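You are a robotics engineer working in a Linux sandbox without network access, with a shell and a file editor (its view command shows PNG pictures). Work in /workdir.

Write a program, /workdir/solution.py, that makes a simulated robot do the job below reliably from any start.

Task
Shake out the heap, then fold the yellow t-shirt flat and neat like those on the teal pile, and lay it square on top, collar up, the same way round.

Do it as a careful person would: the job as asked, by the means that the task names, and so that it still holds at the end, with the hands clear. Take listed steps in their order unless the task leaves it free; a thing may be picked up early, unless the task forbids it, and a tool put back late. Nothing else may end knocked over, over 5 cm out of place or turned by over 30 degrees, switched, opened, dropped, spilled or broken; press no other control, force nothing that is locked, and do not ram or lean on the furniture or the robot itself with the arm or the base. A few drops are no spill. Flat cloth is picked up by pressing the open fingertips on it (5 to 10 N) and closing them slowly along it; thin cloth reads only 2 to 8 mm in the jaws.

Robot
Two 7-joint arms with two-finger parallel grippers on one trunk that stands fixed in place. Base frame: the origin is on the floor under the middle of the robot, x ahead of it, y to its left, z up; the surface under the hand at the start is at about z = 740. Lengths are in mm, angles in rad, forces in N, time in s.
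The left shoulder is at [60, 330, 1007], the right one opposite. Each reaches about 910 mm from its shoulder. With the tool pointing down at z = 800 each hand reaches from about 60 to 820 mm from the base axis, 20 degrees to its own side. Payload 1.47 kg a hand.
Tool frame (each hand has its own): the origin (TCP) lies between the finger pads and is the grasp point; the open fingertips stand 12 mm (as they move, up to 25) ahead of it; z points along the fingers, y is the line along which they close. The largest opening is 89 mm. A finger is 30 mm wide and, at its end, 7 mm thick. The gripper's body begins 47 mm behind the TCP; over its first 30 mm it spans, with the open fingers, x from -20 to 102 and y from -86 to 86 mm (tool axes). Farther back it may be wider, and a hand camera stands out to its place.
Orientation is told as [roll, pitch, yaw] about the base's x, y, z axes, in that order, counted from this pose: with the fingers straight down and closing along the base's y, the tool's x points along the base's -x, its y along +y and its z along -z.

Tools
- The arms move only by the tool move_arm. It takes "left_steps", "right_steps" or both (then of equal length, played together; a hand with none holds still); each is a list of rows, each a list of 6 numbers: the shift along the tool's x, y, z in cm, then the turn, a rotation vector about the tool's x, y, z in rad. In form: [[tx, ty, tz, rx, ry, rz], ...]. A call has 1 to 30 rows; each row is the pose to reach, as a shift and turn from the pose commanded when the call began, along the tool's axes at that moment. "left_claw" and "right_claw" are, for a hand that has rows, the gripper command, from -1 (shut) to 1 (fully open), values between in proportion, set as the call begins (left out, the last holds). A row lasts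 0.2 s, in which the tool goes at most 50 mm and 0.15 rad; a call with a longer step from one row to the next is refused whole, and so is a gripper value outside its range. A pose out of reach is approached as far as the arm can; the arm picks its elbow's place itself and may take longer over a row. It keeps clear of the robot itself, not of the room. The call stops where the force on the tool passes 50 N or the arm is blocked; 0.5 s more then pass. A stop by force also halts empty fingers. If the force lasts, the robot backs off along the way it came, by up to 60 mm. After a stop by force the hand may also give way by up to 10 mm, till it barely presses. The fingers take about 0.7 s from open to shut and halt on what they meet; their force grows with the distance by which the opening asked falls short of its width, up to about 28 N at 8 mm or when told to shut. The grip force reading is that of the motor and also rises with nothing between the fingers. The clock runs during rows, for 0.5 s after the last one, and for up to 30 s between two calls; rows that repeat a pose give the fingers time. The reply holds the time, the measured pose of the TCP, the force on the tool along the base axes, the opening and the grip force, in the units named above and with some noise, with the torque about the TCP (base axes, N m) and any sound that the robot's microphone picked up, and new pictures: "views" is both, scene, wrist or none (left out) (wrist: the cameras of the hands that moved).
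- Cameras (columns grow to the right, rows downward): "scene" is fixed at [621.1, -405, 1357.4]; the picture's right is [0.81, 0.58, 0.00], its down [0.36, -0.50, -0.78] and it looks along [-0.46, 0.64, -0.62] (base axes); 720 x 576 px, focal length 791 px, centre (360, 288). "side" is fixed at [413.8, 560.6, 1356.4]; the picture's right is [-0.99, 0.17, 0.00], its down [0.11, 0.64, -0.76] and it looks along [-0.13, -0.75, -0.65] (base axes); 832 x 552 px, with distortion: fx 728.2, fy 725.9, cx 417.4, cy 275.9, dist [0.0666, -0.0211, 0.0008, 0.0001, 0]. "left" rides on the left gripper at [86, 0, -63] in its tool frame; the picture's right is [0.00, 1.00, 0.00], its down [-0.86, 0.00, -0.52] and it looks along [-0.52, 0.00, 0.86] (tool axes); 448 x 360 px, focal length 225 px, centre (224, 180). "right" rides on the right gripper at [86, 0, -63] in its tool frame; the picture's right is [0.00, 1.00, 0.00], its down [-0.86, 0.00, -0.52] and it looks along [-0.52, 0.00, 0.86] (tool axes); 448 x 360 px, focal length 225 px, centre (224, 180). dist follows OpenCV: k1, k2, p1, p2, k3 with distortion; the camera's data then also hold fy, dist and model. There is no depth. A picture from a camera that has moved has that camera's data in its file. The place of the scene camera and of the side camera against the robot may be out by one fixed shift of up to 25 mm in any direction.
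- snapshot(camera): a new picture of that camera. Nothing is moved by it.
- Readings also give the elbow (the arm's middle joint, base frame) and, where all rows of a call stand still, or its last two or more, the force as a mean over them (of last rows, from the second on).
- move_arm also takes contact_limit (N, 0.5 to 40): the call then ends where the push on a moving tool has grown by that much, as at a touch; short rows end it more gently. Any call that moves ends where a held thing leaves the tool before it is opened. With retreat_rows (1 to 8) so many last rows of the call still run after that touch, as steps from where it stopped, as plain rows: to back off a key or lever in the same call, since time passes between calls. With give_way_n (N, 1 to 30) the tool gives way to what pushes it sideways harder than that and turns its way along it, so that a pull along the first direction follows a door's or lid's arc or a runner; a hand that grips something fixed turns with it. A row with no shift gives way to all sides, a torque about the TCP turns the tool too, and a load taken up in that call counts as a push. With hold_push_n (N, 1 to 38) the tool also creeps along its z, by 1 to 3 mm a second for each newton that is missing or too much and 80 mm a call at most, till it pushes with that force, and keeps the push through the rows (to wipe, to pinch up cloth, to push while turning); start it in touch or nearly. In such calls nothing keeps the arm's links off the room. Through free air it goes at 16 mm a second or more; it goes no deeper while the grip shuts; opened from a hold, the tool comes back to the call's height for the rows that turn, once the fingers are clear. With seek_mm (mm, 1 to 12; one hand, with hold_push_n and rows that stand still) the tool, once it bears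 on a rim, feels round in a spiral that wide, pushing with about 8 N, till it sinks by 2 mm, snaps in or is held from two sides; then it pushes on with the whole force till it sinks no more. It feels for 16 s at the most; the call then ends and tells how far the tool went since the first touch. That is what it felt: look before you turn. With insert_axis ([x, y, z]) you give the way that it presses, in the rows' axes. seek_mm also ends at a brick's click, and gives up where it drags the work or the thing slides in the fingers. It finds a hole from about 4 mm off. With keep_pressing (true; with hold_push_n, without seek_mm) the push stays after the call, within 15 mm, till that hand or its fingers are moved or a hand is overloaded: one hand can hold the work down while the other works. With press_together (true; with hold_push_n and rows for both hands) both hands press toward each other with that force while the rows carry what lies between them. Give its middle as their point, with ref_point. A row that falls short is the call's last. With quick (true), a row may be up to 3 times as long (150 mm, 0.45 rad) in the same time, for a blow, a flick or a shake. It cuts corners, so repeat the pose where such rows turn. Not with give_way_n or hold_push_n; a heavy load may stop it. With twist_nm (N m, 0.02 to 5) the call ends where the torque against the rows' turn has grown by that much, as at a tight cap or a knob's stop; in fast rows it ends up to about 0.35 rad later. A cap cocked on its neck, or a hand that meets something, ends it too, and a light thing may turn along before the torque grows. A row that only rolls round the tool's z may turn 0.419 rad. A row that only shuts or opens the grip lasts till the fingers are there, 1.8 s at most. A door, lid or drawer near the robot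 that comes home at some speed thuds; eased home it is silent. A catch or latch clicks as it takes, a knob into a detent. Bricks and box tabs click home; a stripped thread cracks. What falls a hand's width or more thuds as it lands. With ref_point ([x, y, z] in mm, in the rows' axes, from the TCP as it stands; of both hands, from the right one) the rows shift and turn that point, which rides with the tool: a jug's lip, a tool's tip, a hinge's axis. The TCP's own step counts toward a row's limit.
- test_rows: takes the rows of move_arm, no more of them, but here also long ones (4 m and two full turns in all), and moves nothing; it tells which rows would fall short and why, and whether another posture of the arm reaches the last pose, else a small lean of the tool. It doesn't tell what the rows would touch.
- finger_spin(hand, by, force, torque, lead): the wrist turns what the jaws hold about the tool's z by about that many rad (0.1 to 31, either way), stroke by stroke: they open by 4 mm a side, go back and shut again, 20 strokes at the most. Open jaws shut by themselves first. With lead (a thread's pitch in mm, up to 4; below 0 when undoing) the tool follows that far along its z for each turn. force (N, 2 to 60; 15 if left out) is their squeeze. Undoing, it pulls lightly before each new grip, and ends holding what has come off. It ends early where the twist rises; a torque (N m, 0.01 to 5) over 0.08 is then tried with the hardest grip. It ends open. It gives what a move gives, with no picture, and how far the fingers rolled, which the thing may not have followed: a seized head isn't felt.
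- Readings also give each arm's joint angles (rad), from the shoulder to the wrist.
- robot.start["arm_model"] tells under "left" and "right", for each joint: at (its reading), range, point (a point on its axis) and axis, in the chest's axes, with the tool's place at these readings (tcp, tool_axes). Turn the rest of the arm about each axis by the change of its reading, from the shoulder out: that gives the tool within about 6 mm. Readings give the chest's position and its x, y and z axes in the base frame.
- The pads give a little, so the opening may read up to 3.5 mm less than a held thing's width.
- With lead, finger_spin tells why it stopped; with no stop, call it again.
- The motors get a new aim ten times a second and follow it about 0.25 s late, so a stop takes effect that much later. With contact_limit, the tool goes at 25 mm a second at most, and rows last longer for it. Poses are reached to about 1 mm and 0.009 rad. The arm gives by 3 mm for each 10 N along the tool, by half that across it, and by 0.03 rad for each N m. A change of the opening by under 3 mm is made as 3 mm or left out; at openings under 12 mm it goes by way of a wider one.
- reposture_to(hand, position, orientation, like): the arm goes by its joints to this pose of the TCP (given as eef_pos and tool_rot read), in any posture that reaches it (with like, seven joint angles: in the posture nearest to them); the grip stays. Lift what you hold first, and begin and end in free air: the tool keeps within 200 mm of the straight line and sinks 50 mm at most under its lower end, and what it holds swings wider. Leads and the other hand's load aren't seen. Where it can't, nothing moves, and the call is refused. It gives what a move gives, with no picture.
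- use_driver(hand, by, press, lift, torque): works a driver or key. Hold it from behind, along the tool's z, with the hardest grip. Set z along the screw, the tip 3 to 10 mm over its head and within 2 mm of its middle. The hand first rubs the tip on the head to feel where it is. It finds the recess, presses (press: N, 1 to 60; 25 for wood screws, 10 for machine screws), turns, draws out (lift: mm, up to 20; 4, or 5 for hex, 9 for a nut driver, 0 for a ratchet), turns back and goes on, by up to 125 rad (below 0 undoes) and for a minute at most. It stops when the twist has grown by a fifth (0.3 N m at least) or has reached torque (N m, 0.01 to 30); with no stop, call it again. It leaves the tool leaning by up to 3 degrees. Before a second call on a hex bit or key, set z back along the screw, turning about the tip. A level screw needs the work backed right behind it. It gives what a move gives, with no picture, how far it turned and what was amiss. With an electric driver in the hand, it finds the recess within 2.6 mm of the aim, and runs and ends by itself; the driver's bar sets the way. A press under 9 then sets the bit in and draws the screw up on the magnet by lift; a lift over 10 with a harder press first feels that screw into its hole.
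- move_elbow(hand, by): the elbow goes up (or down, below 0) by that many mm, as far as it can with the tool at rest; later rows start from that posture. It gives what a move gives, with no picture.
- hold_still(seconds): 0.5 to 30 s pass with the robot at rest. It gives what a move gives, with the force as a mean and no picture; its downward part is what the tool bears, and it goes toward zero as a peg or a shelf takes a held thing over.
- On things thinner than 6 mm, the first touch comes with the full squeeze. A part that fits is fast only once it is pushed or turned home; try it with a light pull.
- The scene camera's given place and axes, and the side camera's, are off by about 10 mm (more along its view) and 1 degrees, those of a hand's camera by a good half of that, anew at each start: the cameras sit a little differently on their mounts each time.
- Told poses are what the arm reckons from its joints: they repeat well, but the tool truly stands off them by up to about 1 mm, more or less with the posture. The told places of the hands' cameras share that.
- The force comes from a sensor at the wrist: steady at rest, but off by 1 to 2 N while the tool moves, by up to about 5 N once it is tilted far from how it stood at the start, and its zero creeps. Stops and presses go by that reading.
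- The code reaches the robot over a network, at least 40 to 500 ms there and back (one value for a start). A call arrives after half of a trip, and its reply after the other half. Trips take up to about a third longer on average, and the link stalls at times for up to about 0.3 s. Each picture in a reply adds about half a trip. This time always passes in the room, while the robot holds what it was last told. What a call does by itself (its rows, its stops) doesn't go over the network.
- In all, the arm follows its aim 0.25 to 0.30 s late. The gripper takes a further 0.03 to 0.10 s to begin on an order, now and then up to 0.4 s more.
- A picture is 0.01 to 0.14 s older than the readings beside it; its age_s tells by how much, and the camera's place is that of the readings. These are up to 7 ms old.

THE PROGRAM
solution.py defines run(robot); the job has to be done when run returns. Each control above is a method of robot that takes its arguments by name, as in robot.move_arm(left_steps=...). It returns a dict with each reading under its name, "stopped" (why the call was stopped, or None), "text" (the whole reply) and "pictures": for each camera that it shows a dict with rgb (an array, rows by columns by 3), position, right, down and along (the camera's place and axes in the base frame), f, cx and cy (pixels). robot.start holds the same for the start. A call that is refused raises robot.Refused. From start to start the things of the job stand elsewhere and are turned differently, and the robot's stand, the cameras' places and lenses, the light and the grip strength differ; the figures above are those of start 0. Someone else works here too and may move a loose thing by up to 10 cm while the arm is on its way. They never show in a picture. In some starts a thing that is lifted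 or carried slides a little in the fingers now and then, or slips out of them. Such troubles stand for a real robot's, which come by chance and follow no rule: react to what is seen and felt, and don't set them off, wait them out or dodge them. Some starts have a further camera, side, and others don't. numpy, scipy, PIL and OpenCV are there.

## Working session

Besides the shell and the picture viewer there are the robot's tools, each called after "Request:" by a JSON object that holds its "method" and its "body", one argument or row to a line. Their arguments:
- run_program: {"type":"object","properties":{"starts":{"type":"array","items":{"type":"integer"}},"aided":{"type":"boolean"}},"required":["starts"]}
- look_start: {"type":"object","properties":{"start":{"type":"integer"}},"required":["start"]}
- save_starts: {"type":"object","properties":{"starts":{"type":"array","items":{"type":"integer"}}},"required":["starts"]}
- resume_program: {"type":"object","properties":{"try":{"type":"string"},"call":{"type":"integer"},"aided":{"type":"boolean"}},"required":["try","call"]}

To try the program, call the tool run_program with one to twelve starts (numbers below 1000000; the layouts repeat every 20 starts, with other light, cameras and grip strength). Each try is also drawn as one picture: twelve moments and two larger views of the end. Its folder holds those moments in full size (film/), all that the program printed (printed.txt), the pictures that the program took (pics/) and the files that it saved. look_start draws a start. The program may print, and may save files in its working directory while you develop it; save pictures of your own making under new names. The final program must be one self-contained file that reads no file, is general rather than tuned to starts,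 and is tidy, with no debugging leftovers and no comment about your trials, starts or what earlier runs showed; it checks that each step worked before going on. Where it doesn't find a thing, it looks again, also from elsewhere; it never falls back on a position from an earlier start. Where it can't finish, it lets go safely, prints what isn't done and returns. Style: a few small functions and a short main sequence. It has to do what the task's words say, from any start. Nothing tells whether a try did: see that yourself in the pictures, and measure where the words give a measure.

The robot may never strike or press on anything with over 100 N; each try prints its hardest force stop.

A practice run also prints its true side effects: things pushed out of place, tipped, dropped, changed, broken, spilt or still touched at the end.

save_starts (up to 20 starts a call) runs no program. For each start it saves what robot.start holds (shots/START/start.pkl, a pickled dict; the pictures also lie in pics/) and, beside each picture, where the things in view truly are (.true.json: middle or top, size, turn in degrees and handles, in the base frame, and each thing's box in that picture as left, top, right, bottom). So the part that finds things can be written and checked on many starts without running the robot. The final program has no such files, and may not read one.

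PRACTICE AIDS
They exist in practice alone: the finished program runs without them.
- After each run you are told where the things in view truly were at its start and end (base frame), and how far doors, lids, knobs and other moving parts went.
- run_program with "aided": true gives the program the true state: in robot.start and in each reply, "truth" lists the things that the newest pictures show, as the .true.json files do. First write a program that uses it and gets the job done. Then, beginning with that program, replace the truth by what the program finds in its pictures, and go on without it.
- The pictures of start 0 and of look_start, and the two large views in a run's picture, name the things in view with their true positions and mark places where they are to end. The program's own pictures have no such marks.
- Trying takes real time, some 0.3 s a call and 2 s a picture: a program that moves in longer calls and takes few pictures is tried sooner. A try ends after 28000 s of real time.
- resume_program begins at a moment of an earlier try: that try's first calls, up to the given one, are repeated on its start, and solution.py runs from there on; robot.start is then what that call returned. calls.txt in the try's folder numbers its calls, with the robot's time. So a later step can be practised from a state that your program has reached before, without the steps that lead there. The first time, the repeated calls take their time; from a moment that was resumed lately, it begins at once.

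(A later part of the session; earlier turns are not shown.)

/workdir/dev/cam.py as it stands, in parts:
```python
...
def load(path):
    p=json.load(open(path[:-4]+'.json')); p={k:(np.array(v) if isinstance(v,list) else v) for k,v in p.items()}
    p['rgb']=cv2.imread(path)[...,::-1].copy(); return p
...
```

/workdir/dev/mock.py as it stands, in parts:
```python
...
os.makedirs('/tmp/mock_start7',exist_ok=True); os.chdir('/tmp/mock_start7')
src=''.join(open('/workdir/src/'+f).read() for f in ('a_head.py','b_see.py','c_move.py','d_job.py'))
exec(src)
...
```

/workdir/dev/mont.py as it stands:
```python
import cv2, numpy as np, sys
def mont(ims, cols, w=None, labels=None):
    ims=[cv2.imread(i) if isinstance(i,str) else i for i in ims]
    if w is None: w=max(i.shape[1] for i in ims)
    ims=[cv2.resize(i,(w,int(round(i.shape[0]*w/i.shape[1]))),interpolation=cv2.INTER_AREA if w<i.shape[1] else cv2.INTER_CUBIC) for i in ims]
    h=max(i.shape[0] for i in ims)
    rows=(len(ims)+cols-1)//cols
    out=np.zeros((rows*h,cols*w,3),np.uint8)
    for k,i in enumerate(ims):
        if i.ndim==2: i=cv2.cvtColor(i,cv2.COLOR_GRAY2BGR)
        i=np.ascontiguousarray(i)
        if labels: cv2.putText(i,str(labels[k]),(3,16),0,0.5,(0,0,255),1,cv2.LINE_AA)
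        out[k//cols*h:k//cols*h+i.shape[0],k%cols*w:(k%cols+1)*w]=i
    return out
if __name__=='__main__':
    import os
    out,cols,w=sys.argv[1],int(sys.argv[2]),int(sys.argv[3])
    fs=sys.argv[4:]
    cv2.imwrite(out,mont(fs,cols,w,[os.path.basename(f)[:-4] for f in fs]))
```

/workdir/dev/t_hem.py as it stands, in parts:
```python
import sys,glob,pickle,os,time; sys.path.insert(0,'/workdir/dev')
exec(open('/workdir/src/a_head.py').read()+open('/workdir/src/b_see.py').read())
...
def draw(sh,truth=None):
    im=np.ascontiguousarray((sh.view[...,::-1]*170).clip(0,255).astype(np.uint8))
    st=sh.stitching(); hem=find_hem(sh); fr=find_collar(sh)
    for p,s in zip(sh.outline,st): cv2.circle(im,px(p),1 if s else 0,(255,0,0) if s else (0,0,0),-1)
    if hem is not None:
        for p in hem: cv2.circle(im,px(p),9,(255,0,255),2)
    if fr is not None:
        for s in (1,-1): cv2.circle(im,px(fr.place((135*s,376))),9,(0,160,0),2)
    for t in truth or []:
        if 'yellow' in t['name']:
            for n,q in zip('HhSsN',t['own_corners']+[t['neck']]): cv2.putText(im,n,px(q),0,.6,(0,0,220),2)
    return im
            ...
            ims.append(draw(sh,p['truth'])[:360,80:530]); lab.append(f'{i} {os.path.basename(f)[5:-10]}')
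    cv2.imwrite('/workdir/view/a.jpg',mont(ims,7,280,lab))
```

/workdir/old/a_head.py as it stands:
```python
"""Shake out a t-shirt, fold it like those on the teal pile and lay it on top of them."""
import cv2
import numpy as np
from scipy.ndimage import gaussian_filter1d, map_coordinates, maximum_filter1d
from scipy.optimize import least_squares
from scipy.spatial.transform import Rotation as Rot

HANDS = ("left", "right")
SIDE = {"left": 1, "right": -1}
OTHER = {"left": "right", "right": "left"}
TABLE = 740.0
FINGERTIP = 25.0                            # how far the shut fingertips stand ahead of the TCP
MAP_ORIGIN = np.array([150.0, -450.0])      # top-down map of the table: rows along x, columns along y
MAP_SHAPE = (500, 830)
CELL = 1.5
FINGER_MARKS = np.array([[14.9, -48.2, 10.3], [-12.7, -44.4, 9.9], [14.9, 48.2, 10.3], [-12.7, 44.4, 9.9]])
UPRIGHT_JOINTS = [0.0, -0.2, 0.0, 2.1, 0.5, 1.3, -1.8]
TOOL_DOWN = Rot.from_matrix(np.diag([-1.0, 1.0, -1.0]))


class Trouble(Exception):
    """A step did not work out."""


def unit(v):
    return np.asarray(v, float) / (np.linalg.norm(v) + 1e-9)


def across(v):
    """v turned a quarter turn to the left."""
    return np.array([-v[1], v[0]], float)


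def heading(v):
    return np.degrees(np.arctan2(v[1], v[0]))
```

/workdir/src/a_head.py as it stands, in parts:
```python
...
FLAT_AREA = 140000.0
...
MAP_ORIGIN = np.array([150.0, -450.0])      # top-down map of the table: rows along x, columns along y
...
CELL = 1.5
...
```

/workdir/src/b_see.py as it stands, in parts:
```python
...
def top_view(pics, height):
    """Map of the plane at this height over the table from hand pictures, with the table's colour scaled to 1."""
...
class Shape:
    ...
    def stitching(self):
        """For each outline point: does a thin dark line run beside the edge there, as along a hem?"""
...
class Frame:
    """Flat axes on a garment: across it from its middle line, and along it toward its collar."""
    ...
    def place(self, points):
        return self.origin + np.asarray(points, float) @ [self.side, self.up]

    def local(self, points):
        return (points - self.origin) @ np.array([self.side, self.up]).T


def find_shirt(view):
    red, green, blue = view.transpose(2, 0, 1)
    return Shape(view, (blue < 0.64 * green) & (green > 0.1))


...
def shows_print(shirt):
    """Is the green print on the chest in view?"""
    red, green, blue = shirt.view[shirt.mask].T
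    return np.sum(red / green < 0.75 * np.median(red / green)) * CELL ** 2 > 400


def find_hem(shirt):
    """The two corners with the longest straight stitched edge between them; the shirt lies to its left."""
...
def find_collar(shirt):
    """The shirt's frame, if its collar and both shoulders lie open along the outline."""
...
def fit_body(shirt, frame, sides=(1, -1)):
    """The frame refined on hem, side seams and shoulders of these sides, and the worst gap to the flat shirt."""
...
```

```bash
cd /workdir; cat > dev/kv.py <<'E'
import sys,glob,pickle,os; sys.path.insert(0,'/workdir/dev')
exec(''.join(open('/workdir/src/'+f).read() for f in ('a_head.py','b_see.py')))
from mont import mont
def px(p): return tuple(int(round(v)) for v in ((np.array(p[:2])-MAP_ORIGIN)/CELL)[::-1])
def kview(f,marks=True):
    k=pickle.load(open(f,'rb')); n=os.path.basename(f)
    onpile='end' in n or 'pile' in n
    view=top_view(k['pics'],k['plane'])
    im=np.ascontiguousarray((view[...,::-1]*170).clip(0,255).astype(np.uint8))
    for x in range(200,900,100):
        for y in range(-400,800,100): cv2.circle(im,px((x,y)),1,(255,0,0),-1)
    if 'open' in n:
        try:
            sh=find_shirt(view); hem=find_hem(sh); fr=find_collar(sh)
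            for p,s in zip(sh.outline,sh.stitching()):
                if s: cv2.circle(im,px(p),1,(255,0,0),-1)
            for p in hem or []: cv2.circle(im,px(p),9,(255,0,255),2)
            for s in (1,-1) if fr else []: cv2.circle(im,px(fr.place((135*s,376))),9,(0,160,0),2)
        except Trouble: pass
    for t in k['truth'] or []:
        if 'yellow' in t['name'] and marks:
            for c,q in zip('HhSsN',t['own_corners']+[t['neck']]): cv2.circle(im,px(q),2,(0,0,255),-1); cv2.putText(im,c,px(q),0,.7 if 'open' in n else .45,(0,0,220),2 if 'open' in n else 1)
        if 'teal' in t['name'] and onpile and t['centre'][2]>760:
            F=Frame(*t['centre'][:2],np.radians(t['yaw']+90)); cv2.polylines(im,[np.array([px(p) for p in F.place(np.array([[1,1],[1,-1],[-1,-1],[-1,1]])*[94.5,114.5])])],True,(255,0,255),1)
    return im[50:300,530:780] if onpile else im[20:270,190:440] if 'half' in n else im[10:390,125:505] if 'side' in n else im[10:400,90:550]
def files(run,pat,last=None):
    ds=sorted([d for r in run.split(',') for d in glob.glob(f'/workdir/runs/{r}' + ('' if '_' in r else '_*'))],key=lambda d:int(d.split('start')[-1].split('_')[0]))
    for d in ds:
        fs=sorted({f for pt in pat.split(',') for f in glob.glob(f'{d}/k*_{pt}.pkl')})
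        for f in (fs[-last:] if last and last>0 else fs[:-last] if last else fs): yield d.split('start')[-1],f
if __name__=='__main__':
    run,pat,cols,w=sys.argv[1],sys.argv[2],int(sys.argv[3]),int(sys.argv[4])
    fs=list(files(run,pat,int(sys.argv[5]) if len(sys.argv)>5 else None))
    cv2.imwrite(os.environ.get('OUT','/workdir/view/a.jpg'),mont([kview(f) for n,f in fs],cols,w,[n+' '+os.path.basename(f)[1:-4] for n,f in fs]))
E
python3 dev/kv.py 014_start13,014_start17,014_start14 'side,half,pile,end' 5 390; grep -A60 'keep side' runs/014_start17/log.txt | cut -c1-220 | head -70
```

```text
#80 keep side own [[661, 150, 742], [659, -43, 759], [340, 0, 763], [375, 204, 746]] neck [249.0, 4.0, 742.0] open 0.69 top 770.0
    find_shirt (0.73, [458.0, 47.0])
    fit_body (([665.0, 5.0], np.float64(-181.2)), 6.4)
#81 fold_side/fold_over/pinch t=199.8 wall=1649 l:[644 150 774] w30.4 F[0 0 0] r:[371 192 774] w30.4 F[0 0 0]
#82 fold_side/fold_over/pinch t=201.3 wall=1665 l:[646 148 766] w30.8 F[-2  0  8] r:[372 193 767] w30.8 F[-1 -1  8]
#83 fold_side/fold_over/pinch t=207.4 wall=1737 l:[647 147 767] w2.3 F[-1 -2  7] r:[372 193 767] w4.3 F[ 0 -1  6]
#84 fold/fold_side/fold_over t=210.0 wall=1765 l:[643  69 773] w2.3 F[0 1 0] r:[358  34 791] w4.3 F[0 0 0]
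#85 fold_side/fold_over/release t=211.5 wall=1779 l:[643  69 773] w33.5 F[0 0 0] r:[358  34 791] w34.3 F[0 0 0]
#86 fold_side/fold_over/release t=213.4 wall=1795 l:[640  29 842] w33.5 F[ 0  0 -1] r:[357  -6 860] w34.3 F[0 0 0]
#87 fold/fold_side/look t=217.3 wall=1800 l:[ 465  250 1042] w88.9 F[-1  0 -1] r:[ 465 -232 1042] w88.9 F[ 0  0 -1]
#89 keep side own [[650, 59, 749], [661, -37, 759], [340, -8, 760], [341, 14, 773]] neck [249.0, 5.0, 742.0] open 0.54 top 777.0
    find_shirt (0.58, [457.0, 23.0])
    fit_box (([456.0, 24.0], np.float64(-181.5)), [194.0, 418.0], 4.3)
#90 fold_hem_up/fold_over/pinch t=224.7 wall=1812 l:[658  94 779] w30.0 F[0 0 0] r:[656 -61 781] w29.6 F[0 0 0]
#91 fold_hem_up/fold_over/pinch t=226.2 wall=1829 l:[658  94 768] w30.0 F[-2  1  7] r:[656 -60 768] w30.0 F[-2 -1  7]
#92 fold_hem_up/fold_over/pinch t=228.0 wall=1852 l:[658  93 769] w3.1 F[-2  0  7] r:[656 -60 768] w2.7 F[-1  0  6]
#93 fold/fold_hem_up/fold_over t=232.4 wall=1905 l:[299 107 788] w3.1 F[ 0 -1  0] r:[295 -52 789] w2.7 F[0 0 0]
#94 fold_hem_up/fold_over/release t=234.0 wall=1936 l:[299 107 789] w34.3 F[0 0 0] r:[295 -53 789] w33.5 F[0 0 0]
#95 fold_hem_up/fold_over/release t=235.9 wall=1960 l:[259 107 859] w34.3 F[0 0 0] r:[256 -51 860] w33.5 F[0 0 0]
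#96 fold/fold_hem_up/look t=242.2 wall=1968 l:[ 357  217 1042] w88.9 F[-2  1 -1] r:[ 357 -164 1042] w88.5 F[0 0 0]
#97 fold_hem_up/look/elbow_up t=244.7 wall=1973 l:[ 357  218 1042] w88.9 F[-2  1  0] r:[ 357 -164 1042] w88.5 F[0 0 0]
#98 fold_hem_up/look/elbow_up t=247.1 wall=1976 l:[ 357  218 1042] w88.9 F[-2  1  0] r:[ 357 -164 1042] w88.5 F[0 0 0]
#100 keep half own [[277, 72, 747], [273, -27, 764], [344, -9, 759], [343, 14, 765]] neck [258.0, 3.0, 742.0] open 0.29 top 780.0
    find_shirt (0.3, [363.0, 27.0])
    fit_box (([363.0, 28.0], np.float64(-178.3)), [197.0, 210.0], 2.9)
#101 locate_pile/look_at_pile/look t=250.5 wall=1982 l:[ 420  616 1042] w88.9 F[-2  1  0] r:[ 360 -430 1045] w88.5 F[ 0 -1  0]
#102 look_at_pile/look/elbow_up t=251.8 wall=1984 l:[ 420  616 1041] w88.9 F[-2  1 -1] r:[ 360 -430 1045] w88.5 F[0 0 0]
#103 keep pile own [[277, 72, 747], [273, -27, 764], [344, -9, 759], [343, 14, 765]] neck [258.0, 3.0, 742.0] open 0.29 top 780.0
#104 locate_pile/look_at_pile/look t=253.2 wall=1988 l:[ 422  650 1042] w88.9 F[-2  0  0] r:[ 360 -430 1045] w88.5 F[0 0 0]
#105 keep pile own [[277, 72, 747], [273, -27, 764], [344, -9, 759], [343, 14, 765]] neck [258.0, 3.0, 742.0] open 0.29 top 780.0
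    fit_box (([421.0, 550.0], np.float64(-15.3)), [175.0, 203.0], 1.6)
#106 stack/pinch t=260.4 wall=2008 l:[452 111 786] w44.5 F[0 0 0] r:[458 -67 780] w43.7 F[0 0 0]
#107 stack/pinch t=261.9 wall=2044 l:[452 111 771] w44.5 F[0 1 5] r:[460 -63 773] w44.1 F[ 0 -2  8]
#108 stack/pinch t=264.0 wall=2101 l:[453 111 773] w7.0 F[0 1 7] r:[460 -61 773] w5.1 F[-1  0 10]
#109 stack t=267.3 wall=2181 l:[ 343  108 1038] w6.2 F[0 0 0] r:[ 347  -70 1029] w4.7 F[0 0 0]
#110 stack t=272.1 wall=2259 l:[ 498  612 1037] w6.2 F[-1  0  0] r:[ 448  437 1027] w4.7 F[1 0 0]
#111 stack t=274.4 wall=2307 l:[441 628 913] w6.2 F[0 0 0] r:[394 454 905] w4.3 F[1 0 0]
#112 stack t=276.7 wall=2368 l:[353 653 821] w6.6 F[ 2 -1  3] r:[306 479 816] w4.7 F[ 4 -1  8]
#113 stack/release t=279.2 wall=2454 l:[354 653 822] w43.7 F[0 0 0] r:[307 479 817] w43.7 F[0 0 0]
#114 stack/release t=281.6 wall=2502 l:[314 663 889] w43.7 F[0 0 0] r:[266 489 877] w43.7 F[0 0 0]
#115 check_stack/look_at_pile/look t=287.3 wall=2510 l:[ 421  651 1043] w88.9 F[-2  0 -1] r:[ 358 -430 1046] w88.9 F[0 0 0]
#116 look_at_pile/look/elbow_up t=288.6 wall=2511 l:[ 421  652 1043] w88.9 F[-1  0 -1] r:[ 358 -430 1046] w88.9 F[0 0 0]
#117 look_at_pile/look/elbow_up t=290.7 wall=2515 l:[ 421  651 1043] w88.9 F[-2  0 -1] r:[ 358 -430 1046] w88.9 F[0 0 0]
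#118 keep end own [[488, 606, 790], [458, 463, 791], [429, 527, 786], [484, 554, 788]] neck [506.0, 493.0, 783.0] open 0.32 top 813.0
    find_shirt (0.33, [411.0, 552.0])
    fit_box (([409.0, 552.0], np.float64(-14.3)), [204.0, 218.0], 13.5)
>>> The shirt lies folded on the pile.
```

View /workdir/view/a.jpg

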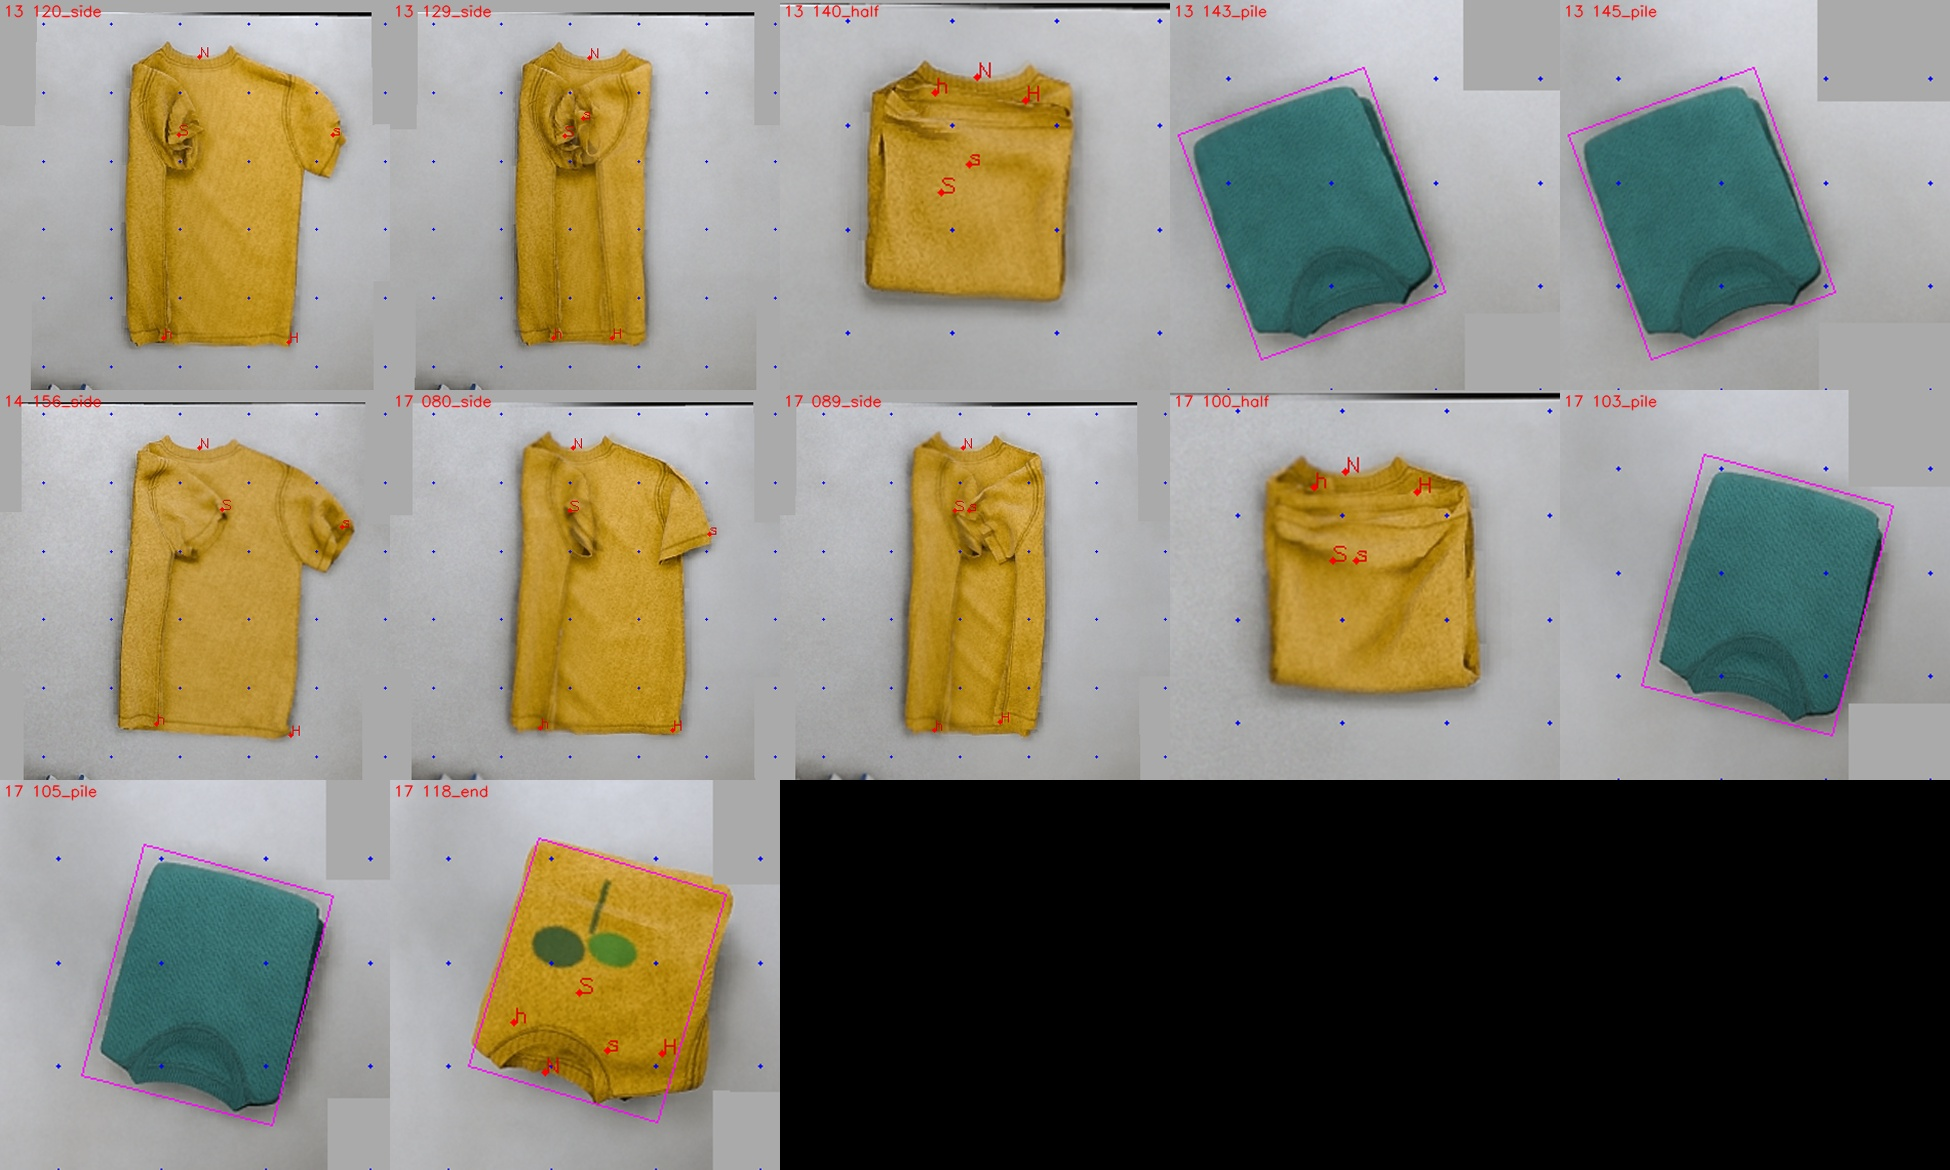

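View /workdir/runs/014_start17/film.png

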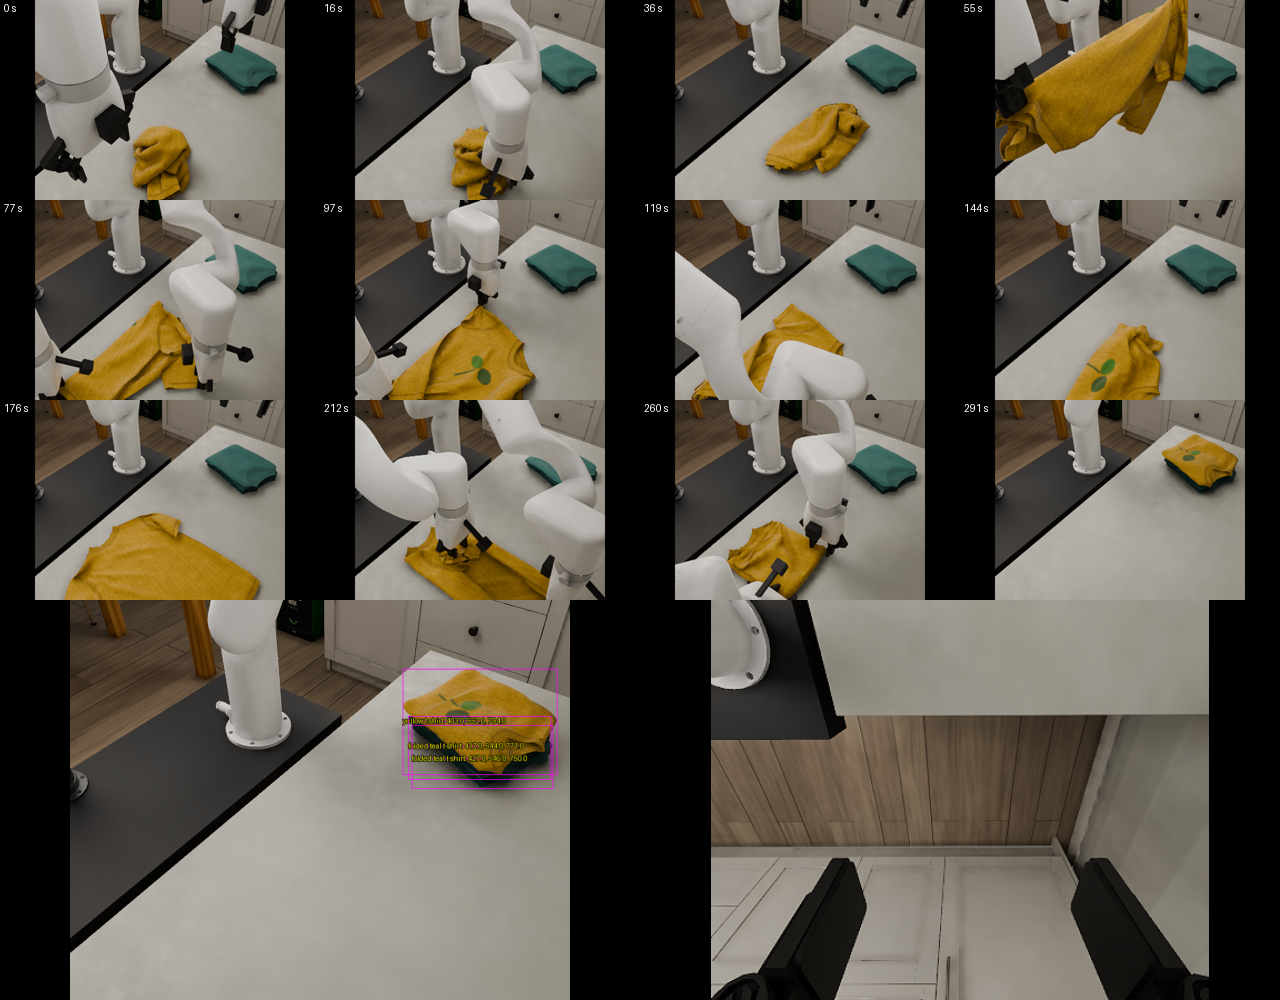

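```bash
cd /workdir; cat > dev/t_flat.py <<'E'
import sys; sys.path.insert(0,'/workdir/dev')
from kv import *
ims=[];lab=[]
for n,f in files(sys.argv[1],'open'):
    k=pickle.load(open(f,'rb'))
    try: sh=find_shirt(top_view(k['pics'],3))
    except Trouble: continue
    fr=find_collar(sh)
    if sh.area>.88*FLAT_AREA:
        im=kview(f); s=''
        if fr:
            b,g=fit_body(sh,fr); p=b.local(sh.outline)[:,0]; s=f'gap {g:.0f} sl {p.min():.0f} {p.max():.0f} pr {int(shows_print(sh))}'
        ims.append(im[:,40:420]); lab.append(f'{n} {os.path.basename(f)[1:4]} {s}')
cv2.imwrite('/workdir/view/a.jpg',mont(ims,5,390,lab))
E
python3 dev/t_flat.py 014
```

```text
(no output)
```

View /workdir/view/a.jpg

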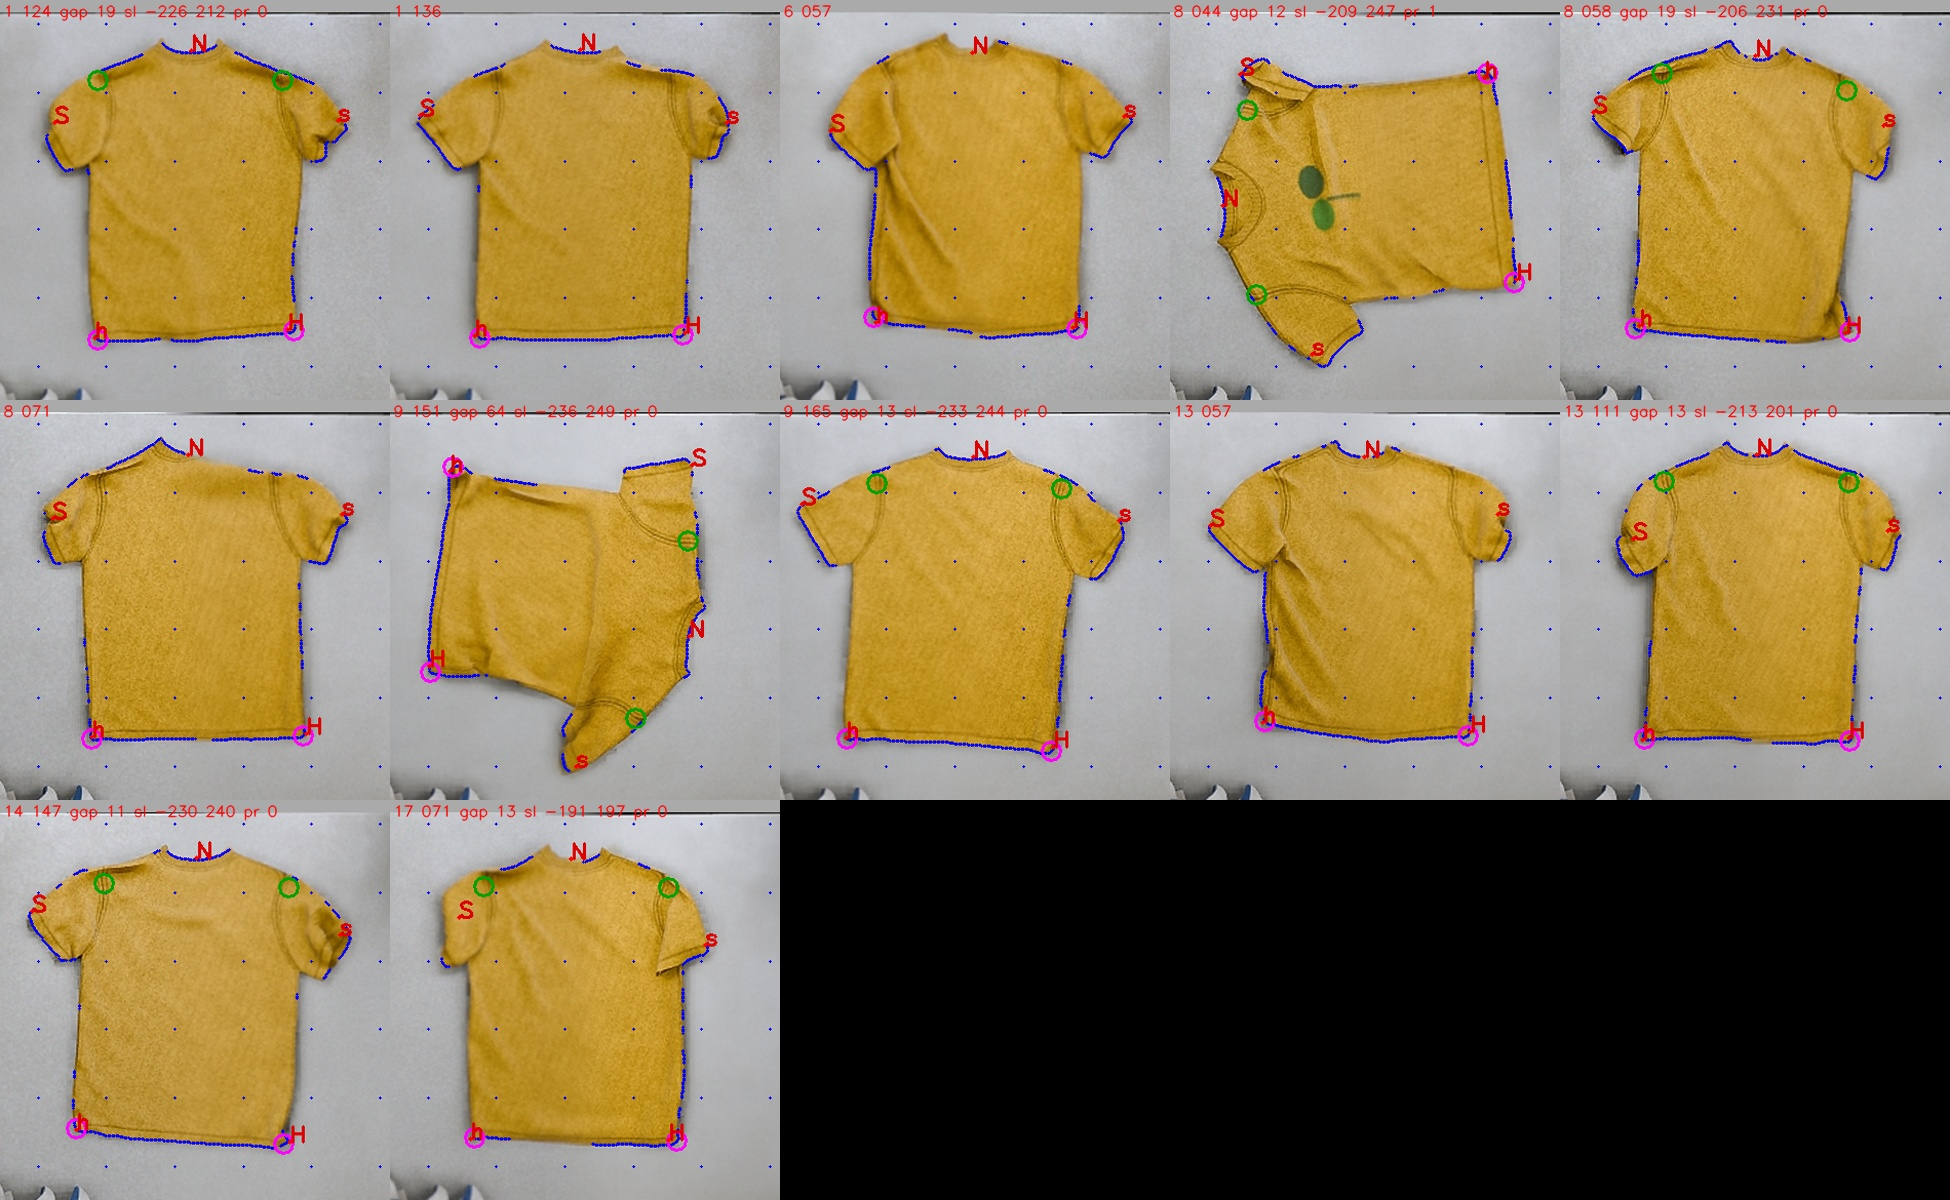

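```bash
cd /workdir; python3 dev/kv.py 014_start0,014_start1,014_start2,014_start3,014_start4 open 10 198;  OUT=/workdir/view/b.jpg python3 dev/kv.py 014_start6,014_start8,014_start9,014_start13,014_start14,014_start17,014_start18 open 10 198
```

```text
(no output)
```

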